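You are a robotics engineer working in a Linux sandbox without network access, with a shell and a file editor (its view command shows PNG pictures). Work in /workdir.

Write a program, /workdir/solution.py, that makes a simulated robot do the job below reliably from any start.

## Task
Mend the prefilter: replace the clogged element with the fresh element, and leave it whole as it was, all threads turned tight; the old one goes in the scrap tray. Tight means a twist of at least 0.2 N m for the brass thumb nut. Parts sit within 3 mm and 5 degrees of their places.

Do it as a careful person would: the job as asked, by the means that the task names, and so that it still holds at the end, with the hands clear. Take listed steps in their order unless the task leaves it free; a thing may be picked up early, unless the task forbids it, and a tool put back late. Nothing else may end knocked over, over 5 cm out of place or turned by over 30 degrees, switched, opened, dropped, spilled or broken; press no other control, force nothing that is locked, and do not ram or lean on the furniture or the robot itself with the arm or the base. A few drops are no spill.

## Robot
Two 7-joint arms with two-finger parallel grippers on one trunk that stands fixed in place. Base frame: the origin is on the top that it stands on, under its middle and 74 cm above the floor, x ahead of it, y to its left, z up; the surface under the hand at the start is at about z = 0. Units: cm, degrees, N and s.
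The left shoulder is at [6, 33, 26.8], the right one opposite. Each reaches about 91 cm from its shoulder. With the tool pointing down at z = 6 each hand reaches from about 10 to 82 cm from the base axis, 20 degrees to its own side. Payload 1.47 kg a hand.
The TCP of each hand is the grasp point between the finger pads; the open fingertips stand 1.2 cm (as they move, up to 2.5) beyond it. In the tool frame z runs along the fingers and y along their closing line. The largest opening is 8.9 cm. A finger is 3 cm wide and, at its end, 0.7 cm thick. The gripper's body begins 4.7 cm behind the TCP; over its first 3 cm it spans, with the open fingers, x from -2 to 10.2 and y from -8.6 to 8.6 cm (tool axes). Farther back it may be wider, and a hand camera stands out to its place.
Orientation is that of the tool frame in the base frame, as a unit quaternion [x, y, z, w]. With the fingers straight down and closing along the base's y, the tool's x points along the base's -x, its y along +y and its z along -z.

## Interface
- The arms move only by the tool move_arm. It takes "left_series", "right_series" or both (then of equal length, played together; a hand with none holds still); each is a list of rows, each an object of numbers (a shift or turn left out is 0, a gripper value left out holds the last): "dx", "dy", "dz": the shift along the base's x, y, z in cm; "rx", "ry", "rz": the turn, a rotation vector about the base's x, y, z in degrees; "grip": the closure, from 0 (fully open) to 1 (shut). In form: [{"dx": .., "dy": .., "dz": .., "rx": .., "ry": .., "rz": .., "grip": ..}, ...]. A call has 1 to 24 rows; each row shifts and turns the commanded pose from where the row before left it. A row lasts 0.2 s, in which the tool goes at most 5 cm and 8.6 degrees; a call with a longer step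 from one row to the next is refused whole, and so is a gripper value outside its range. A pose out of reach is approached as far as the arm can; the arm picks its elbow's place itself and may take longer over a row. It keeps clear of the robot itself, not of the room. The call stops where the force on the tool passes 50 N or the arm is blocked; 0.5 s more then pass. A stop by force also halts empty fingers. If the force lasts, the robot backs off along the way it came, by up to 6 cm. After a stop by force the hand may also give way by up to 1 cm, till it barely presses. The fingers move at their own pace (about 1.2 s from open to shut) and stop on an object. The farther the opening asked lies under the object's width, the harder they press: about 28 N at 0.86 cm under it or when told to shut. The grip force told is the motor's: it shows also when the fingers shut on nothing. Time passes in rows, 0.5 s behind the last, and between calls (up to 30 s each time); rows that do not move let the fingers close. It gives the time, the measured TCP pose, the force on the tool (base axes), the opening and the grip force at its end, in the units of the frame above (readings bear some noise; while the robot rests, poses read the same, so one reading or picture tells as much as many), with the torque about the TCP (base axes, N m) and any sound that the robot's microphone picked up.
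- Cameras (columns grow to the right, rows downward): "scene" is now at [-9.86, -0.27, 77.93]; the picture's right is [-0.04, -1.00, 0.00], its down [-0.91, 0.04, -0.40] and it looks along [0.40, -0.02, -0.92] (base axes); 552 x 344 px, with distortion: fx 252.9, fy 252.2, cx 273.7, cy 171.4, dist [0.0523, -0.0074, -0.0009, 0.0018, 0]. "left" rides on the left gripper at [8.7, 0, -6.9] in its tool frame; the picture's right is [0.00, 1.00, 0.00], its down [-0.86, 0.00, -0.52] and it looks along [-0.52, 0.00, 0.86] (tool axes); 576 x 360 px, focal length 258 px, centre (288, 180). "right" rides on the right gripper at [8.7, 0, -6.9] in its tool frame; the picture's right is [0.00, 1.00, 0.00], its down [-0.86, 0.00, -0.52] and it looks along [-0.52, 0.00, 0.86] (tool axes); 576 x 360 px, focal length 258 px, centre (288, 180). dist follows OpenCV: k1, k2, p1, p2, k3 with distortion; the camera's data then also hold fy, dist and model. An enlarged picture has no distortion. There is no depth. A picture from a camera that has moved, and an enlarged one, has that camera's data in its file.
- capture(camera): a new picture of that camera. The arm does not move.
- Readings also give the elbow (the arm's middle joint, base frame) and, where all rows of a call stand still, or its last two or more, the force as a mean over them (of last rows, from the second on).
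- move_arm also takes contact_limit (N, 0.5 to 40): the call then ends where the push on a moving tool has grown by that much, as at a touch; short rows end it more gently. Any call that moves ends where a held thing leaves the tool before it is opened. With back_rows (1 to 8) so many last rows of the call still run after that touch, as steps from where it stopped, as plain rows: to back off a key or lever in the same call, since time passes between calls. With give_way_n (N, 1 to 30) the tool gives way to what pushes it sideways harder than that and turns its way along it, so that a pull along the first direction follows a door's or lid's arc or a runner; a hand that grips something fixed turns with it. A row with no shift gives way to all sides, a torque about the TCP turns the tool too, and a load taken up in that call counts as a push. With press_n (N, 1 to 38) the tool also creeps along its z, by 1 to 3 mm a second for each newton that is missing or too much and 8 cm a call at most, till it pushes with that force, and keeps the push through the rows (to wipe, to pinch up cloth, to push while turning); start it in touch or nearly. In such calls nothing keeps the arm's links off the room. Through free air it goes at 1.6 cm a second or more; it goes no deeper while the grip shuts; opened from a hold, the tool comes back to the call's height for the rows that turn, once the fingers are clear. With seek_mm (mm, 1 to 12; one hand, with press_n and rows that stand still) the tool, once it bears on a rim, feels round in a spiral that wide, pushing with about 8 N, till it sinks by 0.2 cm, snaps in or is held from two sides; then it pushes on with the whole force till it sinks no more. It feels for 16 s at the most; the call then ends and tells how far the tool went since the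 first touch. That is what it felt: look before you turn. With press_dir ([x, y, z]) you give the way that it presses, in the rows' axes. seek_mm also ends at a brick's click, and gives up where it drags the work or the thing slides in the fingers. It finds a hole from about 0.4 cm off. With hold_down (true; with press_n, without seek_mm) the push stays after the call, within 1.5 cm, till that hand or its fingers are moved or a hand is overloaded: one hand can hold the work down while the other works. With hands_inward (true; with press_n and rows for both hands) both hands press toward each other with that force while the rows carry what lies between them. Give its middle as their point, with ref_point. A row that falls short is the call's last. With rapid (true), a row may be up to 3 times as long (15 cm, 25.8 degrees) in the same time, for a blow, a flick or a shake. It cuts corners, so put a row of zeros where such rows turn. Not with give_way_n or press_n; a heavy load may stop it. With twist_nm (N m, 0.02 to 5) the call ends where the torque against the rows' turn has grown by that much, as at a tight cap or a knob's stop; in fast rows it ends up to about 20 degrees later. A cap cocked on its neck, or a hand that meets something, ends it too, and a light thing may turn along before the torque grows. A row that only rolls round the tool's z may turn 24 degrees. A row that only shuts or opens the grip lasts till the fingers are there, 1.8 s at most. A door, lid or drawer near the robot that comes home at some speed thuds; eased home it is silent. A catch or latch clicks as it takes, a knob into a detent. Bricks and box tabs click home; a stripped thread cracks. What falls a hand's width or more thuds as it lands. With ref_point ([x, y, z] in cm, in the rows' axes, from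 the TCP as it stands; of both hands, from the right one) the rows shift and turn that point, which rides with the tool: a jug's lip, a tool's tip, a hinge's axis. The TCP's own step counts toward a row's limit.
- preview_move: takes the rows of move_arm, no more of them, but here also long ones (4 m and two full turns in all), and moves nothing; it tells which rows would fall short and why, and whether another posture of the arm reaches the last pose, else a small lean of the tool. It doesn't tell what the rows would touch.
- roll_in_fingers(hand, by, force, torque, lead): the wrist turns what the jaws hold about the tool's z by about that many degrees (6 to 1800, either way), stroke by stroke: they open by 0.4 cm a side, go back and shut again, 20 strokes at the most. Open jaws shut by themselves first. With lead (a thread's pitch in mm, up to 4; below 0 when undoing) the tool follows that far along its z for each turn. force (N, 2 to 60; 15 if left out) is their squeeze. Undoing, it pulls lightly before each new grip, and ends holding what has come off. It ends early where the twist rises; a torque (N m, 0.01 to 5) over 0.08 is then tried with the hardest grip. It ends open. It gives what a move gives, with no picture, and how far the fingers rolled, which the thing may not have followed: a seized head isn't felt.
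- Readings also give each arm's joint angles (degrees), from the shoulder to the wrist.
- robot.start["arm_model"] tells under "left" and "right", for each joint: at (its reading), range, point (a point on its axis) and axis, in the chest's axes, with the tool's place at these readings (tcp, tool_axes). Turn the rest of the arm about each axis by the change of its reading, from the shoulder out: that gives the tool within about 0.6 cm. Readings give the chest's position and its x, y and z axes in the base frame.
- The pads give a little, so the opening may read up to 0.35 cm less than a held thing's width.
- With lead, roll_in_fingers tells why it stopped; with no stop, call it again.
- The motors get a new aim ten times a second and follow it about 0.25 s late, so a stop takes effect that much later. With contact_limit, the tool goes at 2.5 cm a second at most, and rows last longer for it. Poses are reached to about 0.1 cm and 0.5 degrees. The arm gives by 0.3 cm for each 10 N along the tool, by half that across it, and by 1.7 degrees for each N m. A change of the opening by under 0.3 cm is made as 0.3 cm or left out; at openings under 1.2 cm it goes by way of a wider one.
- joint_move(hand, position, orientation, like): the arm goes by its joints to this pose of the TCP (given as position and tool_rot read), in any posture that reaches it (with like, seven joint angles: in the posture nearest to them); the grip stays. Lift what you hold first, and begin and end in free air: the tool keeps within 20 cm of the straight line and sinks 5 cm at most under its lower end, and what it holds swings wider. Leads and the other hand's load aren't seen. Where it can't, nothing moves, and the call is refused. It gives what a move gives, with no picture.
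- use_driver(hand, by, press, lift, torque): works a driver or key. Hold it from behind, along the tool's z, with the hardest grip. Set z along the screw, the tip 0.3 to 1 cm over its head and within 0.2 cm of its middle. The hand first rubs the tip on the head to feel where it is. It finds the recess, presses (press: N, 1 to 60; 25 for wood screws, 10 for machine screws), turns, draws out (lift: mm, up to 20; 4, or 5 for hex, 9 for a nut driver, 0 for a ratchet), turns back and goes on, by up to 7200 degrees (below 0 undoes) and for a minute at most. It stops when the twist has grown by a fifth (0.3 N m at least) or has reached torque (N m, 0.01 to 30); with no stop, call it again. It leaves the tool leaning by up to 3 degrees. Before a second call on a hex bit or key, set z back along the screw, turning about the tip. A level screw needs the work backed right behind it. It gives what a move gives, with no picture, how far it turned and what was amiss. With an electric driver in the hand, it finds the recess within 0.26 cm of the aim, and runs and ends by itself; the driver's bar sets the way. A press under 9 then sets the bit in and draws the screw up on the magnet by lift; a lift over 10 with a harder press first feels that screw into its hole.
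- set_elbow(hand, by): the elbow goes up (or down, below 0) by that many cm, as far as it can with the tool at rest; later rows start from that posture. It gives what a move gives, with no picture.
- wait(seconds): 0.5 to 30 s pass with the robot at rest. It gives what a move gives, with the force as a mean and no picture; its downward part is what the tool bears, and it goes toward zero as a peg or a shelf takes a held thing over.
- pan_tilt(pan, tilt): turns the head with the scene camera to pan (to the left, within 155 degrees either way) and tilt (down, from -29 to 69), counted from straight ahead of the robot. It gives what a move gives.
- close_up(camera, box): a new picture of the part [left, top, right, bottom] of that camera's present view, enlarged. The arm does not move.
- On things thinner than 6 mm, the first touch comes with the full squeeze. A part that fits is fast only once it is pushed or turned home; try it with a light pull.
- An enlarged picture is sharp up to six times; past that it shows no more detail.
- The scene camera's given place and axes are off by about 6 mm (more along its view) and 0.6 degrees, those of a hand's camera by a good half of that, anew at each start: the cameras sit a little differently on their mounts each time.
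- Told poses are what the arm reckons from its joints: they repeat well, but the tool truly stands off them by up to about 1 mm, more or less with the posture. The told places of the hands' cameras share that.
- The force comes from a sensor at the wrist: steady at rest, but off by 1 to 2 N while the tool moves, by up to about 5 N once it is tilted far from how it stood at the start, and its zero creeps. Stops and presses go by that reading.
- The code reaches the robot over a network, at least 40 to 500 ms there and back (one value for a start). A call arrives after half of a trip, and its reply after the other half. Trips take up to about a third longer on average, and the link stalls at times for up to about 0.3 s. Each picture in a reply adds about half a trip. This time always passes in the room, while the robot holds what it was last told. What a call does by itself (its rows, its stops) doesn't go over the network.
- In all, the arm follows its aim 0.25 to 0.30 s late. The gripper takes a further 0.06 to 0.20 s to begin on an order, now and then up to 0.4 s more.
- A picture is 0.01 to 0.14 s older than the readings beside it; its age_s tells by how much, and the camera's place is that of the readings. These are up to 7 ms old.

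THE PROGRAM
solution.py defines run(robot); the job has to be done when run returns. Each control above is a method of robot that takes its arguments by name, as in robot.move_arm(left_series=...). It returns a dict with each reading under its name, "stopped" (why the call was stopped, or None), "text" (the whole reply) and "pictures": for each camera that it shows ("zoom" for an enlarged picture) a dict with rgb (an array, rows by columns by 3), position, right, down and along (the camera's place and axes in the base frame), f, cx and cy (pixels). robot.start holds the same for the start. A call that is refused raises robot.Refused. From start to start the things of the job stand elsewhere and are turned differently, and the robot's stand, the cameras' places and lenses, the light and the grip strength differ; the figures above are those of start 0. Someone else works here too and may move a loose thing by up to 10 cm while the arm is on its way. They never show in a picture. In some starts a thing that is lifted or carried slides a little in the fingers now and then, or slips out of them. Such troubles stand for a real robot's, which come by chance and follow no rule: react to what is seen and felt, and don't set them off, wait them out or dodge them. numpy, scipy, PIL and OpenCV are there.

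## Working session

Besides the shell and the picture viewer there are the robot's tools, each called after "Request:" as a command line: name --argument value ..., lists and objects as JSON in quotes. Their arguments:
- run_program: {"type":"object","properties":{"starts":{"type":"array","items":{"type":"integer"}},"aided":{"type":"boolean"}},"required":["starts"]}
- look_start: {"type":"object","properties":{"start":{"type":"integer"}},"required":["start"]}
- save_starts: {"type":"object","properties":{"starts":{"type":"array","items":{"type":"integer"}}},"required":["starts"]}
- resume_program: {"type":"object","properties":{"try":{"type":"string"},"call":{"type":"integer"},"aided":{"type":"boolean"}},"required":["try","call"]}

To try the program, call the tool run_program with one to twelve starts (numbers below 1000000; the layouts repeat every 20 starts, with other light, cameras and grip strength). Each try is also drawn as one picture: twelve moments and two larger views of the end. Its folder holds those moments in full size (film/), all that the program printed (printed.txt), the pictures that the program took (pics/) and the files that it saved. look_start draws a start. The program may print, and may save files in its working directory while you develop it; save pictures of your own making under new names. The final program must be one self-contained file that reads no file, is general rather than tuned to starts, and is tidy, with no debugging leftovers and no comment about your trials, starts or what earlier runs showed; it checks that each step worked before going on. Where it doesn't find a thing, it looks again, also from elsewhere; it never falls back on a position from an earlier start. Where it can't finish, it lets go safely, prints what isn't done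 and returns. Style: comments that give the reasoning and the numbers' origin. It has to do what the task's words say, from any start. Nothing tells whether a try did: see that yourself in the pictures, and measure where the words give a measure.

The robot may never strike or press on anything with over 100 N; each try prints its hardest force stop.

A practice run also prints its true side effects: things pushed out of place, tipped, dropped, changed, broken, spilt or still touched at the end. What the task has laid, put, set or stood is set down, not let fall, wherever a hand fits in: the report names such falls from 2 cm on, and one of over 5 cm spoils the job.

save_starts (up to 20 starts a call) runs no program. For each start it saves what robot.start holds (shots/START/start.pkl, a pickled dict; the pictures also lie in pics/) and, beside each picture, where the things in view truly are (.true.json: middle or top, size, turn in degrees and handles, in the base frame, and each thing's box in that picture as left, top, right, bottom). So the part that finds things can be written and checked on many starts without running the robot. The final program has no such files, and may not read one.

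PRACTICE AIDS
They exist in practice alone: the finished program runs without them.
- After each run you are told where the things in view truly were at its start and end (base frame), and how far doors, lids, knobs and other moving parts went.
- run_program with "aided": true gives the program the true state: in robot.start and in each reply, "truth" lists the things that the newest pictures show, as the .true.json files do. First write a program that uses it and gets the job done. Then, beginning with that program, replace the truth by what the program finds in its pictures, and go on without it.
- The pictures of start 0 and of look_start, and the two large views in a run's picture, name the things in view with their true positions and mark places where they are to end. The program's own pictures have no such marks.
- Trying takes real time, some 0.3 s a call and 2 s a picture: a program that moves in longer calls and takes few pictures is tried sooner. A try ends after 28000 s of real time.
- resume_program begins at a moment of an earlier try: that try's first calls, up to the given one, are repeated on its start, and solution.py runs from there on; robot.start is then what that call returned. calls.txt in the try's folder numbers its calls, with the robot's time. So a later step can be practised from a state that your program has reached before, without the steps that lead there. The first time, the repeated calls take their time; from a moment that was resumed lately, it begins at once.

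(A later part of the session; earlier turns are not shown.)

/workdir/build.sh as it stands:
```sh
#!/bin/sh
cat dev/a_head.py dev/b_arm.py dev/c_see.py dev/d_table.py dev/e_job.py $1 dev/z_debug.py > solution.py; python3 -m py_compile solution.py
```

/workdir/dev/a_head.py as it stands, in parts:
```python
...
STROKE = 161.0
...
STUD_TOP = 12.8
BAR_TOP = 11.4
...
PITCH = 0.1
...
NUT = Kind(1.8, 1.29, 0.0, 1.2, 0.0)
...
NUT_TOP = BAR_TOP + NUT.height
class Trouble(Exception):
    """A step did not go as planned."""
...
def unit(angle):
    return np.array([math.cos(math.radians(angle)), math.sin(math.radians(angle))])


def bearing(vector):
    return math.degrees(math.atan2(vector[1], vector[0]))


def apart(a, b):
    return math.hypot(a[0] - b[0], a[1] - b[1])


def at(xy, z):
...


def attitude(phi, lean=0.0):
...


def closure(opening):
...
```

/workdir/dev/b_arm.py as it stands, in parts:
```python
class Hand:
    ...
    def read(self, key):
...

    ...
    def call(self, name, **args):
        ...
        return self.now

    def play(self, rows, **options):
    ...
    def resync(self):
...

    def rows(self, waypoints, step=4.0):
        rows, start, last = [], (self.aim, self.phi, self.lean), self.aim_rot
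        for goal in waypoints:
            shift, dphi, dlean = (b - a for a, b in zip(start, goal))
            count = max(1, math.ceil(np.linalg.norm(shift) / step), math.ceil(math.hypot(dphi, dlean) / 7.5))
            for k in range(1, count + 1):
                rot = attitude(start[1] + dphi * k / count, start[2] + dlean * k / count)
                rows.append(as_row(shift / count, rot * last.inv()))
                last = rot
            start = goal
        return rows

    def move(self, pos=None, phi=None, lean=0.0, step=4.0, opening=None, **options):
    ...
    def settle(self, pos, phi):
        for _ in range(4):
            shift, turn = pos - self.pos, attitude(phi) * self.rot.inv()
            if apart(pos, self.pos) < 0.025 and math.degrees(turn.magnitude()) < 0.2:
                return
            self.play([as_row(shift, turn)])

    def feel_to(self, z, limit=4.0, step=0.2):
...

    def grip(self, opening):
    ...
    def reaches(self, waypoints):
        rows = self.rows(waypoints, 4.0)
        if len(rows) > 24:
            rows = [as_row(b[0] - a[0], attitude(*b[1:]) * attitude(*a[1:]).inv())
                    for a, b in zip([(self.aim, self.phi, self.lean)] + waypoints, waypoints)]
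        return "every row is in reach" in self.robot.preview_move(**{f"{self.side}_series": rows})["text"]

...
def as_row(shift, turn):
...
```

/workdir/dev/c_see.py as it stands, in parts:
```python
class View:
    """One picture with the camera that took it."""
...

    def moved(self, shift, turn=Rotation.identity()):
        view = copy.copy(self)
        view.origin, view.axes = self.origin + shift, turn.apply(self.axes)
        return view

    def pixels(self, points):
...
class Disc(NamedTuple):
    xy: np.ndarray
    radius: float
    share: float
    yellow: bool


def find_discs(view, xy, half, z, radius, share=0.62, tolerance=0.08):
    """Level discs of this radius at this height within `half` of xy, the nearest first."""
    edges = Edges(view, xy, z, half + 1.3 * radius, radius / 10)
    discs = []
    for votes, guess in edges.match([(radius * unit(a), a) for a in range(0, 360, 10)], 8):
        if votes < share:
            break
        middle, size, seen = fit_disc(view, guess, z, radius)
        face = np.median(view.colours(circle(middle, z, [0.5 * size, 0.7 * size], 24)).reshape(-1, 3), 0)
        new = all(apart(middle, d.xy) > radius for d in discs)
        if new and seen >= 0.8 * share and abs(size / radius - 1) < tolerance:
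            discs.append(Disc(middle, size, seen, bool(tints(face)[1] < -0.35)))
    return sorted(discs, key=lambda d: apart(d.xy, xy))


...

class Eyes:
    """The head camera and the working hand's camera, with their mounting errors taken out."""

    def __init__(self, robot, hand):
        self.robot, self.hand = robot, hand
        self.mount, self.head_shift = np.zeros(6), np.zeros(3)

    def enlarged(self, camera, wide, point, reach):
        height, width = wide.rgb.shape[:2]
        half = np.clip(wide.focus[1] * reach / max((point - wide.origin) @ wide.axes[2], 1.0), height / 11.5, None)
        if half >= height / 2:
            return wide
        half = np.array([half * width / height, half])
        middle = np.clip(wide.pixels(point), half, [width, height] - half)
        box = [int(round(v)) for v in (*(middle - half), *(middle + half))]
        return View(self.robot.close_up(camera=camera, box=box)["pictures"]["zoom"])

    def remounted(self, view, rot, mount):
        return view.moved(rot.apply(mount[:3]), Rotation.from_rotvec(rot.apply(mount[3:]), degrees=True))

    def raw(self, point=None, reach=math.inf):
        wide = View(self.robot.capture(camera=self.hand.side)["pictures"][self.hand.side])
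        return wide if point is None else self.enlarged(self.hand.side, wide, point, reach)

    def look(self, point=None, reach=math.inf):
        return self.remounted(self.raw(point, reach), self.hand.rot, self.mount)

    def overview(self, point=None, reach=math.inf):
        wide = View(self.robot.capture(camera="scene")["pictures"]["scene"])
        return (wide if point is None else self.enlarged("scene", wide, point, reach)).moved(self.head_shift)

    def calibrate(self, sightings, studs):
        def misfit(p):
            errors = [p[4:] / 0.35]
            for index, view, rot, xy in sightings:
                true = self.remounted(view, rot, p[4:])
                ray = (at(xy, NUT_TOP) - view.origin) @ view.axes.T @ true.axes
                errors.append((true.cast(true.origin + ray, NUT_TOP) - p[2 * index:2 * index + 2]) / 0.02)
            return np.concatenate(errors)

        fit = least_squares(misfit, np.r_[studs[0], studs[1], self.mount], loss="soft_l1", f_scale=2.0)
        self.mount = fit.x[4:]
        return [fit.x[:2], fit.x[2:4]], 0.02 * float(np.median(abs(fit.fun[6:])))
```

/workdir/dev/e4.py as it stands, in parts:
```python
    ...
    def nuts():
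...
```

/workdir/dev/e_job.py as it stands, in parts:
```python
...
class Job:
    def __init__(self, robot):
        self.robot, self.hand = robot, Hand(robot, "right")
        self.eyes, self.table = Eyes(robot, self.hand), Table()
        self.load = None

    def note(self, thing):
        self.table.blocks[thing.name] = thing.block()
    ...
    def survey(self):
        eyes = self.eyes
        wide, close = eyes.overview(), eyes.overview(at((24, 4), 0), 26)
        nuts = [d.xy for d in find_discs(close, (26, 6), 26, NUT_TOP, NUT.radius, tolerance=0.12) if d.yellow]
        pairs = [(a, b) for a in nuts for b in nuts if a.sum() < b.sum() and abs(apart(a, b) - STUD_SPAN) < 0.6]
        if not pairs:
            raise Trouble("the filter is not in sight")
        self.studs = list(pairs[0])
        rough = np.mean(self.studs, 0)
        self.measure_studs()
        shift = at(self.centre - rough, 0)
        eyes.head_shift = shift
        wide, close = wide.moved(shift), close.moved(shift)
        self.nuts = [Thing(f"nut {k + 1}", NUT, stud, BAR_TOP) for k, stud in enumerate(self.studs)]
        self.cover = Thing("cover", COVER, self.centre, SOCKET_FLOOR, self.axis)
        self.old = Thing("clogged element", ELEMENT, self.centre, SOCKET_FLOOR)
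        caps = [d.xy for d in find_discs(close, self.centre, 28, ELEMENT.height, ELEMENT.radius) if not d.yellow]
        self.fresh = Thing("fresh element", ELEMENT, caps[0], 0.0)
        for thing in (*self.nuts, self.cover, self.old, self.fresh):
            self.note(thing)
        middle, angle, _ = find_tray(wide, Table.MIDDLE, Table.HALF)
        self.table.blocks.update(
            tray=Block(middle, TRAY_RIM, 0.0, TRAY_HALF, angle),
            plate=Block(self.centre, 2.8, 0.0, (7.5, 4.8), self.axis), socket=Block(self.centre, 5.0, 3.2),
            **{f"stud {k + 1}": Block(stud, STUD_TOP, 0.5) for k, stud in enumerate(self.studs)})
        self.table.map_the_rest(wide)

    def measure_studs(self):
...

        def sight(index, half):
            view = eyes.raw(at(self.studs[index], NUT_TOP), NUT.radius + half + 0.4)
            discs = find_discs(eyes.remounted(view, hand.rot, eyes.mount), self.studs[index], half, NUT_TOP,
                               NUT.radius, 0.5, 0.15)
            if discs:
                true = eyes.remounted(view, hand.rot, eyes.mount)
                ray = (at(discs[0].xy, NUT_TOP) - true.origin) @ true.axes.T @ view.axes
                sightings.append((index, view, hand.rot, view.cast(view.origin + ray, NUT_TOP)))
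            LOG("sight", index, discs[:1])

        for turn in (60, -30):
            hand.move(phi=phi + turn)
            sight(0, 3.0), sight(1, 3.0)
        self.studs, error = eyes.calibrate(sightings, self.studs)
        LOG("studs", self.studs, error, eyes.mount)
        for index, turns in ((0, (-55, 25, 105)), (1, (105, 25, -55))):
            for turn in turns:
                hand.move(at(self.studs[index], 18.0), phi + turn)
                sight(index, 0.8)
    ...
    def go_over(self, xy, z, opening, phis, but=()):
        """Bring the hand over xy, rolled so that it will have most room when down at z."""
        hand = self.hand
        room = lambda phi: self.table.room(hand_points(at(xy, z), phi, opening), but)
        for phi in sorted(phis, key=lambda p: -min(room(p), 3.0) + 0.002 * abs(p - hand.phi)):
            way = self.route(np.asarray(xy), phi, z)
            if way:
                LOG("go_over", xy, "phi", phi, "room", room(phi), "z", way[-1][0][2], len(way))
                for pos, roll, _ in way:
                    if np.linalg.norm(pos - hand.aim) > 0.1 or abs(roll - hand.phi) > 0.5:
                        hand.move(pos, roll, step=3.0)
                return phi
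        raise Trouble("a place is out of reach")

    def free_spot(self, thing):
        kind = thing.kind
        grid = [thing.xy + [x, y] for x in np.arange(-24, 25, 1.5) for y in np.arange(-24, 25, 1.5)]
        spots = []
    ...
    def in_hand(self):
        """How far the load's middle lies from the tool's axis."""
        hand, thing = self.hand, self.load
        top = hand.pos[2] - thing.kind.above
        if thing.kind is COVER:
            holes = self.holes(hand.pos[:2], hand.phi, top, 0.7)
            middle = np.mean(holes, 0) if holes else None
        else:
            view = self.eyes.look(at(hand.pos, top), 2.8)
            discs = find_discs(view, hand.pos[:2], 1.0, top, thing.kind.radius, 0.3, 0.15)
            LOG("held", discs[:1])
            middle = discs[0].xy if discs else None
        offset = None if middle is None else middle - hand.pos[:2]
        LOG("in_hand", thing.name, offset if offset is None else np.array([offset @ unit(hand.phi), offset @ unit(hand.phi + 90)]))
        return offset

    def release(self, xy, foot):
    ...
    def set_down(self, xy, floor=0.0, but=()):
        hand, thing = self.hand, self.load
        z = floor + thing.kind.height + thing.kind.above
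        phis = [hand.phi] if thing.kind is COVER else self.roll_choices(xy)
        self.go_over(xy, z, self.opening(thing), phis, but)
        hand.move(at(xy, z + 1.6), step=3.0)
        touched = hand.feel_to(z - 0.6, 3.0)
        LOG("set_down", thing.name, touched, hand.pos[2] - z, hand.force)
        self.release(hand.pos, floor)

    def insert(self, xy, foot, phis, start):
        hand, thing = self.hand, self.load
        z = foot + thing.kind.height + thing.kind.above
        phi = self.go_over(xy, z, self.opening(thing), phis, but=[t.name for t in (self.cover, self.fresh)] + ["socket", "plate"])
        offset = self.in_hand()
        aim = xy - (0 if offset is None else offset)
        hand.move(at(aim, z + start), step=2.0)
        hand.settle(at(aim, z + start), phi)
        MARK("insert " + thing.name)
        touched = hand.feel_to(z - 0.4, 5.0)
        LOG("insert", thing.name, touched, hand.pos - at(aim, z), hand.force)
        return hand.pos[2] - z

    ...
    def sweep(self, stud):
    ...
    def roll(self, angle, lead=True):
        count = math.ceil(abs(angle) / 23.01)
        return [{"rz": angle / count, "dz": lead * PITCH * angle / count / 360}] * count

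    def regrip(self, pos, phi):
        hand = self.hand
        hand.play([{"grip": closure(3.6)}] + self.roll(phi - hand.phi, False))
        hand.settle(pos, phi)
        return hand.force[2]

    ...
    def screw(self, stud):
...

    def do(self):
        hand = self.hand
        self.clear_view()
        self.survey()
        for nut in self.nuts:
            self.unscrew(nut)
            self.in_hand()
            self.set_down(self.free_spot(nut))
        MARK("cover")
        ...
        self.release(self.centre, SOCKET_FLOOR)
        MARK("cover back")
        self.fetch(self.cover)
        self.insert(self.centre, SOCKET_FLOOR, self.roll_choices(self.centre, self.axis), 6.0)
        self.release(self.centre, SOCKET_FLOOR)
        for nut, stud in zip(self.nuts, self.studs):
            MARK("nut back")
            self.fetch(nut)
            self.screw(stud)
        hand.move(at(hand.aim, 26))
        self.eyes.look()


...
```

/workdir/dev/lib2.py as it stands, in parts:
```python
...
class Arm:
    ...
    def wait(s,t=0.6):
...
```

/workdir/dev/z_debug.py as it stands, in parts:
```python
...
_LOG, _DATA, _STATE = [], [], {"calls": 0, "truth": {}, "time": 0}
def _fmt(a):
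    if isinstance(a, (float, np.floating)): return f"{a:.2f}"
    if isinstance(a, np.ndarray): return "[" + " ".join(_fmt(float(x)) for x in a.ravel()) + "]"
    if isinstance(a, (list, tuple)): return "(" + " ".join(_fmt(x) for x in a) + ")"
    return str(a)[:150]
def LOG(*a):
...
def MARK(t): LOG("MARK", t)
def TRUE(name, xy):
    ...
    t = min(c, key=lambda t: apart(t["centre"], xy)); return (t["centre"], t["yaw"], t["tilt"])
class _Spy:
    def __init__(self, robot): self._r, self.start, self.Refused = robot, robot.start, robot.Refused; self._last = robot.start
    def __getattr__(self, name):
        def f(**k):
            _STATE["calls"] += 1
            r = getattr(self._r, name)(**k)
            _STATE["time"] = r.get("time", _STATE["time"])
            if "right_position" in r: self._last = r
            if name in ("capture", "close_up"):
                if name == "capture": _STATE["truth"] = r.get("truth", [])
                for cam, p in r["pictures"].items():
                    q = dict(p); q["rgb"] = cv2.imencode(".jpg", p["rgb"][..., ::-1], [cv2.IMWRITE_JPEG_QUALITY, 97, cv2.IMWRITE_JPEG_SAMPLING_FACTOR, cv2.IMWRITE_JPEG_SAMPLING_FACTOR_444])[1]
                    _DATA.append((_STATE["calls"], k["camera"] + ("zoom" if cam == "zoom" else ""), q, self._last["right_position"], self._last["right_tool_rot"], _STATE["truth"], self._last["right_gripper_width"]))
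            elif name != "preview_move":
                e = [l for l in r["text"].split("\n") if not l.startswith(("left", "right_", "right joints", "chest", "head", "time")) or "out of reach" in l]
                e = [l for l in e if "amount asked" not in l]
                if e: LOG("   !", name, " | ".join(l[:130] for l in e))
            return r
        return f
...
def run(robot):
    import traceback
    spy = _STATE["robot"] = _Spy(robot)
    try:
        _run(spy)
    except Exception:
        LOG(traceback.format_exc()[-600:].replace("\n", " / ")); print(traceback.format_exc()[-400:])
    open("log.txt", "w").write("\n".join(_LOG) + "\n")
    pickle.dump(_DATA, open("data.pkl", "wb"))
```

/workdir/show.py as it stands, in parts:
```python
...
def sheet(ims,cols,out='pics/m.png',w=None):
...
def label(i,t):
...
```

```bash
cd /workdir; cat >> show.py <<'EOF'
def data(run):
    D=pickle.load(open(f'runs/{run}/data.pkl','rb'))
    for d in D:
        if d[2]['rgb'].ndim<3: d[2]['rgb']=cv2.imdecode(d[2]['rgb'],1)[...,::-1]
    return D
def load():
    g={}
    for f in 'a_head b_arm c_see d_table e_job'.split(): exec(open(f'/workdir/dev/{f}.py').read(),g)
    np.set_printoptions(suppress=True,precision=2,linewidth=200)
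    return {k:v for k,v in g.items() if not k.startswith('__')}
EOF
python3 -c "
from show import *; globals().update(load())
for run in ('019_start0','019_start10'):
  for d in [d for d in data(run) if d[1]=='right'][:24:2]:
    R=Rotation.from_quat(d[4]); o=np.array(d[2]['position'])-d[3]
    print(d[0],np.array(d[3]),round(bearing(R.apply([1,0,0]))),R.inv().apply(o),R.inv().apply(d[2]['along']).round(4)*100)
D=data('019_start0')
for d in D:
  if d[1]=='right' and d[0]>500: print(d[0],[(t['name'][:6],t['centre'],t['yaw'],t['tilt']) for t in d[5] if t['name'][:5] in('filte','brass')])
"; grep sight runs/019_start3/log.txt | head -4;  grep sight runs/019_start0/log.txt
```

```text
15 [26.84 11.27 24.06] 125 [ 8.48 -0.1  -6.89] [-51.74   0.19  85.57]
20 [26.75 11.32 24.  ] 35 [ 8.59  0.17 -6.92] [-51.73   0.12  85.58]
25 [23.15  6.67 18.05] 10 [ 8.7   0.16 -6.89] [-51.72   0.25  85.59]
31 [23.22  6.67 17.98] 170 [ 8.62 -0.14 -6.89] [-51.71  -0.05  85.6 ]
37 [29.93 13.45 18.  ] 90 [ 8.48  0.04 -6.91] [-51.69  -0.06  85.6 ]
139 [23.14  6.62 16.54] 144 [ 8.54 -0.16 -6.87] [-51.68   0.13  85.61]
267 [26.5  10.04 16.25] 45 [ 8.6   0.15 -6.93] [-51.62   0.03  85.64]
288 [26.49 10.09 12.57] 50 [ 8.57  0.11 -6.91] [-51.69   0.19  85.6 ]
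303 [31.26  3.07 17.37] -50 [ 8.79  0.1  -6.91] [-51.69   0.07  85.61]
318 [26.5  10.13 20.51] 35 [ 8.62  0.25 -6.91] [-51.71  -0.12  85.59]
334 [12.99 13.19 12.24] 45 [ 8.54  0.17 -6.93] [-51.71  -0.02  85.59]
344 [ 9.32 19.36 17.32] 44 [ 8.56  0.14 -6.92] [-51.67   0.02  85.61]
15 [34.16 17.58 23.95] 121 [ 8.57  0.08 -6.92] [-51.71  -0.07  85.59]
20 [34.13 17.54 23.96] 31 [ 8.74  0.07 -6.93] [-51.75   0.17  85.57]
25 [30.28 13.92 17.97] 6 [ 8.76 -0.   -6.96] [-51.7    0.09  85.6 ]
31 [30.27 13.96 17.94] 166 [ 8.52 -0.01 -6.96] [-51.65  -0.12  85.62]
37 [36.96 20.63 17.94] 86 [ 8.67  0.09 -6.96] [-51.69   0.11  85.61]
143 [30.25 13.94 16.48] 133 [ 8.57  0.04 -6.91] [-51.68  -0.14  85.61]
520 [('filter', [26.5, 10.2, 7.8], -135.0, 1), ('brass ', [35.8, 20.8, 0.9], -146.0, 0), ('brass ', [23.1, 6.9, 12.3], -174.0, 0)]
537 [('filter', [26.5, 10.2, 7.8], -135.0, 2), ('brass ', [35.8, 20.8, 0.9], -146.0, 0), ('brass ', [23.1, 6.9, 12.3], 170.0, 0)]
543 [('filter', [26.5, 10.2, 7.8], -135.0, 2), ('brass ', [35.8, 20.8, 0.9], -146.0, 0), ('brass ', [23.1, 6.9, 12.3], 170.0, 0)]
546 [('filter', [26.5, 10.2, 7.8], -135.0, 2), ('brass ', [35.8, 20.8, 0.9], -146.0, 0), ('brass ', [23.1, 6.9, 12.3], 170.0, 0)]
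558 [('filter', [26.5, 10.2, 7.8], -135.0, 2), ('brass ', [29.8, 13.5, 15.7], -38.0, 0), ('brass ', [23.1, 6.9, 12.3], 170.0, 0)]
643 [('filter', [26.6, 10.2, 7.7], -136.0, 1), ('brass ', [29.9, 13.6, 12.5], 157.0, 0), ('brass ', [23.1, 6.9, 12.3], 172.0, 0)]
660 [('filter', [26.6, 10.3, 7.7], -136.0, 1), ('brass ', [29.9, 13.6, 12.4], 6.0, 0), ('brass ', [23.1, 6.8, 12.3], 172.0, 1)]
664 [('filter', [26.6, 10.3, 7.7], -136.0, 1), ('brass ', [29.9, 13.6, 12.4], 6.0, 0), ('brass ', [23.1, 6.8, 12.3], 172.0, 1)]
  16   21.9 sight 0 (([22.89 6.08] 1.35 1.00 True))
  18   21.9 sight 1 (([29.91 13.14] 1.35 0.98 True))
  21   25.7 sight 0 (([23.39 7.45] 1.21 0.41 True))
  23   25.7 sight 1 (([32.78 14.45] 1.18 0.67 False))
  16   26.0 sight 0 (([23.18 6.83] 1.28 0.98 True))
  18   26.0 sight 1 (([29.91 13.56] 1.29 0.94 True))
  21   31.4 sight 0 (([23.28 6.73] 1.29 0.98 True))
  23   31.4 sight 1 (([30.00 13.49] 1.30 0.96 True))
  26   35.2 sight 0 (([23.16 6.70] 1.29 0.91 True))
  29   39.3 sight 0 (([23.14 6.70] 1.28 0.97 True))
  32   43.5 sight 0 (([23.12 6.71] 1.28 0.93 True))
  35   46.0 sight 1 (([29.90 13.49] 1.28 0.87 True))
  38   50.1 sight 1 (([29.92 13.48] 1.29 0.91 True))
  41   54.1 sight 1 (([29.93 13.49] 1.29 0.99 True))
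```

```bash
cd /workdir; python3 -c "
from show import *; globals().update(load())
D=data('019_start3'); ims=[label(d[2]['rgb'],d[0]) for d in D if d[0] in (16,18,21,23)]
D=data('019_start0'); ims+=[label(d[2]['rgb'],d[0]) for d in D if d[0] in (140,268,270,289,307,319,335,664)]
sheet(ims,4,w=360)"
```

```text
(no output)
```

View /workdir/pics/m.png

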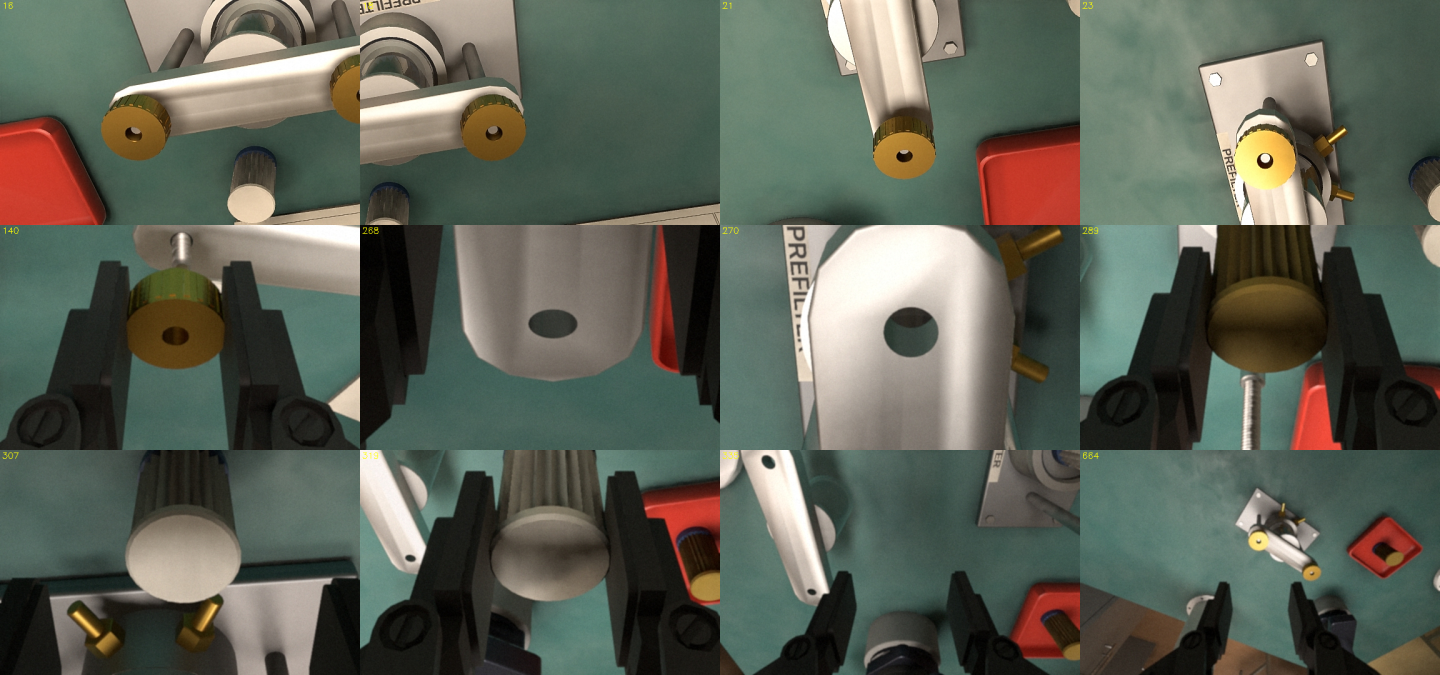

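```bash
cd /workdir; python3 - <<'EOF'
s=open('dev/c_see.py').read()
s=s.replace('''    def moved(self, shift, turn=Rotation.identity()):
        view = copy.copy(self)
        view.origin, view.axes = self.origin + shift, turn.apply(self.axes)
        return view
''','''    def placed(self, origin, axes):
        view = copy.copy(self)
        view.origin, view.axes = origin, axes
        return view
''')
s=s.replace('''    share: float
    yellow''','''    score: float
    yellow''')
s=s.replace("the nearest first","the clearest first").replace("Disc(middle, size, seen, bool","Disc(middle, size, votes * seen, bool").replace("return sorted(discs, key=lambda d: apart(d.xy, xy))","return sorted(discs, key=lambda d: -d.score)")
i=s.index('class Eyes:')
s=s[:i]+'''class Eyes:
    """The head camera and the working hand's camera, with their mounting errors taken out."""

    def __init__(self, robot, hand):
        self.robot, self.hand = robot, hand
        self.lens = View(robot.start["pictures"][hand.side])
        back = hand.rot.inv()
        self.seat = back.apply(self.lens.origin - hand.pos), back.apply(self.lens.axes)
        self.mount, self.head_shift = np.zeros(6), np.zeros(3)

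    def camera_pose(self, pos, rot, mount):
        return (pos + rot.apply(self.seat[0] + mount[:3]),
                (rot * Rotation.from_rotvec(mount[3:], degrees=True)).apply(self.seat[1]))

    def picture(self, camera, wide, point, reach):
        height, width = wide.rgb.shape[:2]
        half = max(wide.focus[1] * reach / max((point - wide.origin) @ wide.axes[2], 1.0), height / 11.5)
        if half >= height / 2:
            return View(self.robot.capture(camera=camera)["pictures"][camera])
        half = np.array([half * width / height, half])
        middle = np.clip(wide.pixels(point), half, [width, height] - half)
        box = [int(round(v)) for v in (*(middle - half), *(middle + half))]
        return View(self.robot.close_up(camera=camera, box=box)["pictures"]["zoom"])

    def look(self, point=(0, 0, 0), reach=math.inf):
        pose = self.camera_pose(self.hand.pos, self.hand.rot, self.mount)
        return self.picture(self.hand.side, self.lens.placed(*pose), point, reach).placed(*pose)

    def overview(self, point=None, reach=None):
        view = View(self.robot.capture(camera="scene")["pictures"]["scene"])
        if point is not None:
            view = self.picture("scene", view, point, reach)
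        return view.placed(view.origin + self.head_shift, view.axes)

    def calibrate(self, sightings, studs):
        def misfit(p):
            errors = [p[4:] / 0.4]
            for index, pos, rot, ray in sightings:
                origin, axes = self.camera_pose(pos, rot, p[4:])
                line = ray @ axes
                miss = (origin + line * (NUT_TOP - origin[2]) / line[2])[:2] - p[2 * index:2 * index + 2]
                errors.append(np.arcsinh(miss / 0.06) * 3)
            return np.concatenate(errors)

        fit = least_squares(misfit, np.r_[studs[0], studs[1], self.mount])
        self.mount = fit.x[4:]
        return [fit.x[:2], fit.x[2:4]], 0.02 * float(abs(fit.fun[6:]).max())


'''
open('dev/c_see.py','w').write(s)

s=open('dev/b_arm.py').read()
s=s.replace("def rows(self, waypoints, step=4.0):","def rows(self, waypoints, step=4.0, turn=7.5):").replace("math.hypot(dphi, dlean) / 7.5","math.hypot(dphi, dlean) / turn")
i=s.index("        rows = self.rows(waypoints, 4.0)"); j=s.index("        return \"every row")
s=s[:i]+"        rows = self.rows(waypoints, 8.0, 25.0)\n"+s[j:]
s=s.replace('''            if apart(pos, self.pos) < 0.025 and math.degrees(turn.magnitude()) < 0.2:
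                return''','''            LOG("    settle", shift, math.degrees(turn.magnitude()))
            if apart(pos, self.pos) < 0.035 and math.degrees(turn.magnitude()) < 0.3:
                return''')
open('dev/b_arm.py','w').write(s)

s=open('dev/e_job.py').read()
s=s.replace("wide, close = wide.moved(shift), close.moved(shift)","wide, close = (v.placed(v.origin + shift, v.axes) for v in (wide, close))")
i=s.index("        def sight(index, half):"); j=s.index("        for turn in (60, -30):")
s=s[:i]+'''        def sight(index, half):
            view = eyes.look(at(self.studs[index], NUT_TOP), NUT.radius + half + 0.4)
            discs = find_discs(view, self.studs[index], half, NUT_TOP, NUT.radius, 0.55, 0.12)
            if discs:
                sightings.append((index, hand.pos, hand.rot, view.axes @ (at(discs[0].xy, NUT_TOP) - view.origin)))
            LOG("sight", index, discs[:1])

'''+s[j:]
s=s.replace('''                        hand.move(pos, roll, step=3.0)
''','''                        hand.move(pos, roll, step=3.0)
                if abs(hand.joints[4]) > 10:
                    before = hand.joints
                    hand.call("set_elbow", hand=hand.side, by=8)
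                    hand.resync()
                    LOG("elbow", before.round(), hand.joints.round(), hand.pos - hand.aim)
''')
s=s.replace('''        MARK("insert " + thing.name)
''','''        MARK("insert " + thing.name)
        TOLERANCE(self, aim, z, start, phi)
''')
i=s.index("    def regrip(self"); j=s.index("    def do(self):")
s=s[:i]+'''    def stroke(self, pos, phi, angle, lead=True, after=()):
        """Swing the open fingers back to phi, shut them on the nut and turn it."""
        hand = self.hand
        if hand.width < 3.2 or abs(phi - hand.phi) > 2:
            hand.play([{"dz": float(min(0.0, pos[2] - hand.aim[2]))}, {"grip": closure(3.6)}] + self.roll(phi - hand.phi, False))
        trim = as_row(pos - hand.pos, attitude(phi) * hand.rot.inv())
        if hand.play([trim, {"grip": 1.0}] + self.roll(angle, lead) + list(after)):
            raise Trouble("the nut could not be turned")
        if abs(hand.width - 2 * NUT.radius) > 0.3:
            raise Trouble("the fingers missed the nut")

    def come_to_nut(self, nut, phi):
        hand = self.hand
        self.go_over(nut.xy, nut.grip_z, 3.6, [phi], but=(nut.name, "cover"))
        hand.move(at(nut.xy, nut.top + 3.2), opening=3.6)
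        if hand.feel_to(nut.grip_z, 6.0, 0.35):
            raise Trouble("something is in the fingers' way")

    def nut_rise(self, stud):
        """How far the nut on this stud stands above its seat."""
        guess = self.hand.pos[2] - NUT.above
        view = self.eyes.look(at(stud, guess), 2.4)
        discs = find_discs(view, stud, 0.8, guess, NUT.radius, 0.45, 0.12)
        if not discs:
            raise Trouble("the nut is not in sight")
        away = stud - view.origin[:2]
        share = (discs[0].xy - view.origin[:2]) @ away / (away @ away)
        return view.origin[2] - (view.origin[2] - guess) / share - NUT_TOP

    def unscrew(self, nut):
        hand, first, seated = self.hand, self.sweep(nut.xy), nut.grip_z
        self.come_to_nut(nut, first + STROKE)
        self.seat_rise[nut.name] = self.nut_rise(nut.xy)
        unloaded, pulls = hand.force[2], []
        for stroke in range(24):
            z = seated + min(stroke * PITCH * STROKE / 360, 0.8)
            self.stroke(at(nut.xy, z), first, STROKE, after=[{"dz": 0.3}, {}, {}, {}])
            pulls.append(hand.force[2] - unloaded)
            if hand.force[2] - unloaded > -2.5 and not hand.feel_to(STUD_TOP + 3.6, 6.0):
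                break
        LOG("unscrew", first, stroke + 1, np.array(pulls), hand.width, hand.joints, self.seat_rise[nut.name])
        self.load = nut
        del self.table.blocks[nut.name]

    def run_down(self, stud, seat):
        hand, nut = self.hand, self.load
        first, z = self.sweep(stud) + STROKE, NUT_TOP + NUT.above
        rise = self.insert(stud, BAR_TOP, [first], 2.2)
        hand.play([{"dz": -0.08}] + self.roll(-STROKE))
        self.load = None
        for _ in range(12):
            hand.grip(3.6)
            rise = self.nut_rise(stud) - seat
            LOG("rise", rise, hand.phi, TRUE("nut", stud))
            angle = 360 * (rise - 0.025) / PITCH
            if angle < 50:
                break
            count = min(4, math.ceil(angle / STROKE))
            for k in range(count):
                self.stroke(at(stud, z + rise - k * PITCH * STROKE / 360), first, -min(STROKE, angle / count))
        self.load = nut
        self.release(stud, BAR_TOP)

    def tighten(self, nut):
        hand, first = self.hand, self.sweep(nut.xy) + STROKE
        self.come_to_nut(nut, first)
        self.stroke(at(nut.xy, nut.grip_z), first, -STROKE + 40, lead=False)
        torques = []
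        for _ in range(10):
            hand.play([{"rz": -3.0}])
            torques.append(hand.read("ft_torque")[2])
        hand.grip(3.6)
        LOG("tight", np.array(torques), TRUE("nut", nut.xy), TRUE("cover", nut.xy), self.nut_rise(nut.xy) - self.seat_rise[nut.name])
        hand.move(at(hand.aim, nut.top + 4.1), step=1.5)

'''+s[j:]
s=s.replace("            self.screw(stud)\n","            self.run_down(stud, self.seat_rise[nut.name])\n        for nut in self.nuts[::-1] * 3:\n            self.tighten(nut)\n")
s=s.replace("        self.load = None\n\n    def note","        self.load, self.seat_rise = None, {}\n\n    def note")
s=s.replace("count = math.ceil(abs(angle) / 23.01)","count = max(1, math.ceil(abs(angle) / 23.01))")
s=s.replace('''        LOG("in_hand", thing.name, offset if offset is None else np.array([offset @ unit(hand.phi), offset @ unit(hand.phi + 90)]))''','''        LOG("in_hand", thing.name, offset if offset is None else np.array([offset @ unit(hand.phi), offset @ unit(hand.phi + 90)]), HELD(self))''')
s=s.replace('LOG("set_down", thing.name, touched,','LOG("set_down", thing.name, bool(touched),').replace('LOG("insert", thing.name, touched,','LOG("insert", thing.name, bool(touched),')
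open('dev/e_job.py','w').write(s)

s=open('dev/z_debug.py').read()
s=s.replace('if name == "capture": _STATE["truth"] = r.get("truth", [])','_STATE["truth"] = r.get("truth", [])')
s=s.replace('"amount asked" not in l]','"as was asked" not in l and "amount asked" not in l]')
s=s.replace("class _Spy:",'''def HELD(job):
    h, t = job.hand, job.load
    c = [x for x in _STATE["truth"] if t.name.split()[0] in x["name"] and "centre" in x]
    if not c: return None
    x = min(c, key=lambda x: np.linalg.norm(x["centre"] - h.pos))
    return ("true", h.rot.inv().apply(x["centre"] - h.pos), x["tilt"])
def TOLERANCE(job, aim, z, start, phi):
    h = job.hand
    if abs(job.robot.start["left_position"][0] - 38.66) > 0.02 or job.load.name == "nut 2": return
    out = []
    for d in (0.1, 0.16, 0.22, 0.3, 0.4):
        for a in (0, 90):
            p = at(aim + d * unit(phi + a), z + start)
            h.move(p); h.settle(p, phi)
            h.feel_to(z - 0.4, 5.0); out.append((d, a, h.pos[2] - z, round(float(np.hypot(*h.force[:2])), 1)))
            h.feel_to(z + start, 15.0, 0.4)
        if out[-1][2] > 1 and out[-2][2] > 1: break
    LOG("TOL", job.load.name, *out); job.in_hand()
    h.move(at(aim, z + start)); h.settle(at(aim, z + start), phi)
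class _Spy:''')
s=s.replace('''print(traceback.format_exc()[-400:])''','''print(traceback.format_exc()[-100:])
        try:
            spy.wait(seconds=1); LOG("end", [(t["name"], t["centre"], t["tilt"]) for t in spy.capture(camera="right").get("truth", []) if "centre" in t]); spy.capture(camera="scene")
        except Exception: pass''')
s=s.replace('return str(a)[:150]','return str(a)[:600]')
open('dev/z_debug.py','w').write(s)
EOF
./build.sh; cat > t5.py <<'EOF'
from show import *; globals().update(load())
class Rb: pass
for s in range(20,32):
    D=data(f'014_start{s}'); T=D[0][5]
    C=np.array([t['centre'][:2] for t in T if 'cover' in t['name']][0]); k=round((C[0]-26.5)/3.5355); C=np.array([26.5,10.25])+k*3.5355
    N=[C+q*4.8*unit(45) for q in (-1,1)]
    cal=[d for d in D if d[0]=='cal']
    r=Rb(); r.start=dict(pictures=dict(right=cal[0][2]),right_position=cal[0][3],right_tool_rot=cal[0][4]); E=Eyes(r,Hand(r,'right')); S=[]
    for i,d in enumerate([d for d in cal if d[1]=='rightzoom']):
        rot=Rotation.from_quat(d[4]); v=View(d[2]).placed(*E.camera_pose(d[3],rot,E.mount))
        c=find_discs(v,N[i%2],1.5,13.2,1.29,.55,.12)[0]; S.append((i%2,d[3],rot,v.axes@(at(c.xy,13.2)-v.origin)))
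    st,e=E.calibrate(S,N); print(s,st[0]-N[0],st[1]-N[1],round(e,3),E.mount)
EOF
python3 t5.py
```

```text
20 [-0.02  0.07] [-0.05 -0.02] 0.015 [ 0.23 -0.09  0.5  -0.42 -0.19  0.02]
21 [-0.01 -0.02] [-0.    0.01] 0.01 [-0.25 -0.46 -0.28 -0.08 -0.07  0.07]
22 [ 0.   -0.03] [ 0.01 -0.05] 0.008 [ 0.44  0.36 -0.25 -0.5   0.17 -0.05]
23 [ 0.   -0.01] [0.05 0.01] 0.006 [ 0.55 -0.17 -0.17  0.21  0.11  0.03]
24 [-0.04  0.01] [0.01 0.1 ] 0.016 [-0.13 -0.12 -0.35 -0.01  0.36  0.02]
25 [-0.06  0.01] [-0.08 -0.01] 0.014 [ 0.16  0.16 -0.18 -0.03 -0.28 -0.02]
26 [-0.   -0.08] [ 0.11 -0.1 ] 0.017 [ 0.24 -0.33 -0.14  0.04  0.29  0.05]
27 [-0.04  0.01] [ 0.03 -0.03] 0.008 [ 0.25  0.02  0.27  0.01 -0.18  0.  ]
28 [0.   0.07] [0.04 0.1 ] 0.013 [-0.23  0.13  0.39  0.34 -0.23 -0.02]
29 [0.08 0.05] [-0.   -0.06] 0.023 [-0.06 -0.03 -0.34 -0.24 -0.37 -0.  ]
30 [0.12 0.07] [0.17 0.08] 0.016 [-0.29 -0.31  0.72  0.27 -0.35  0.05]
31 [ 0.04 -0.02] [0.07 0.02] 0.017 [-0.06  0.11 -0.24  0.49 -0.01 -0.02]
```

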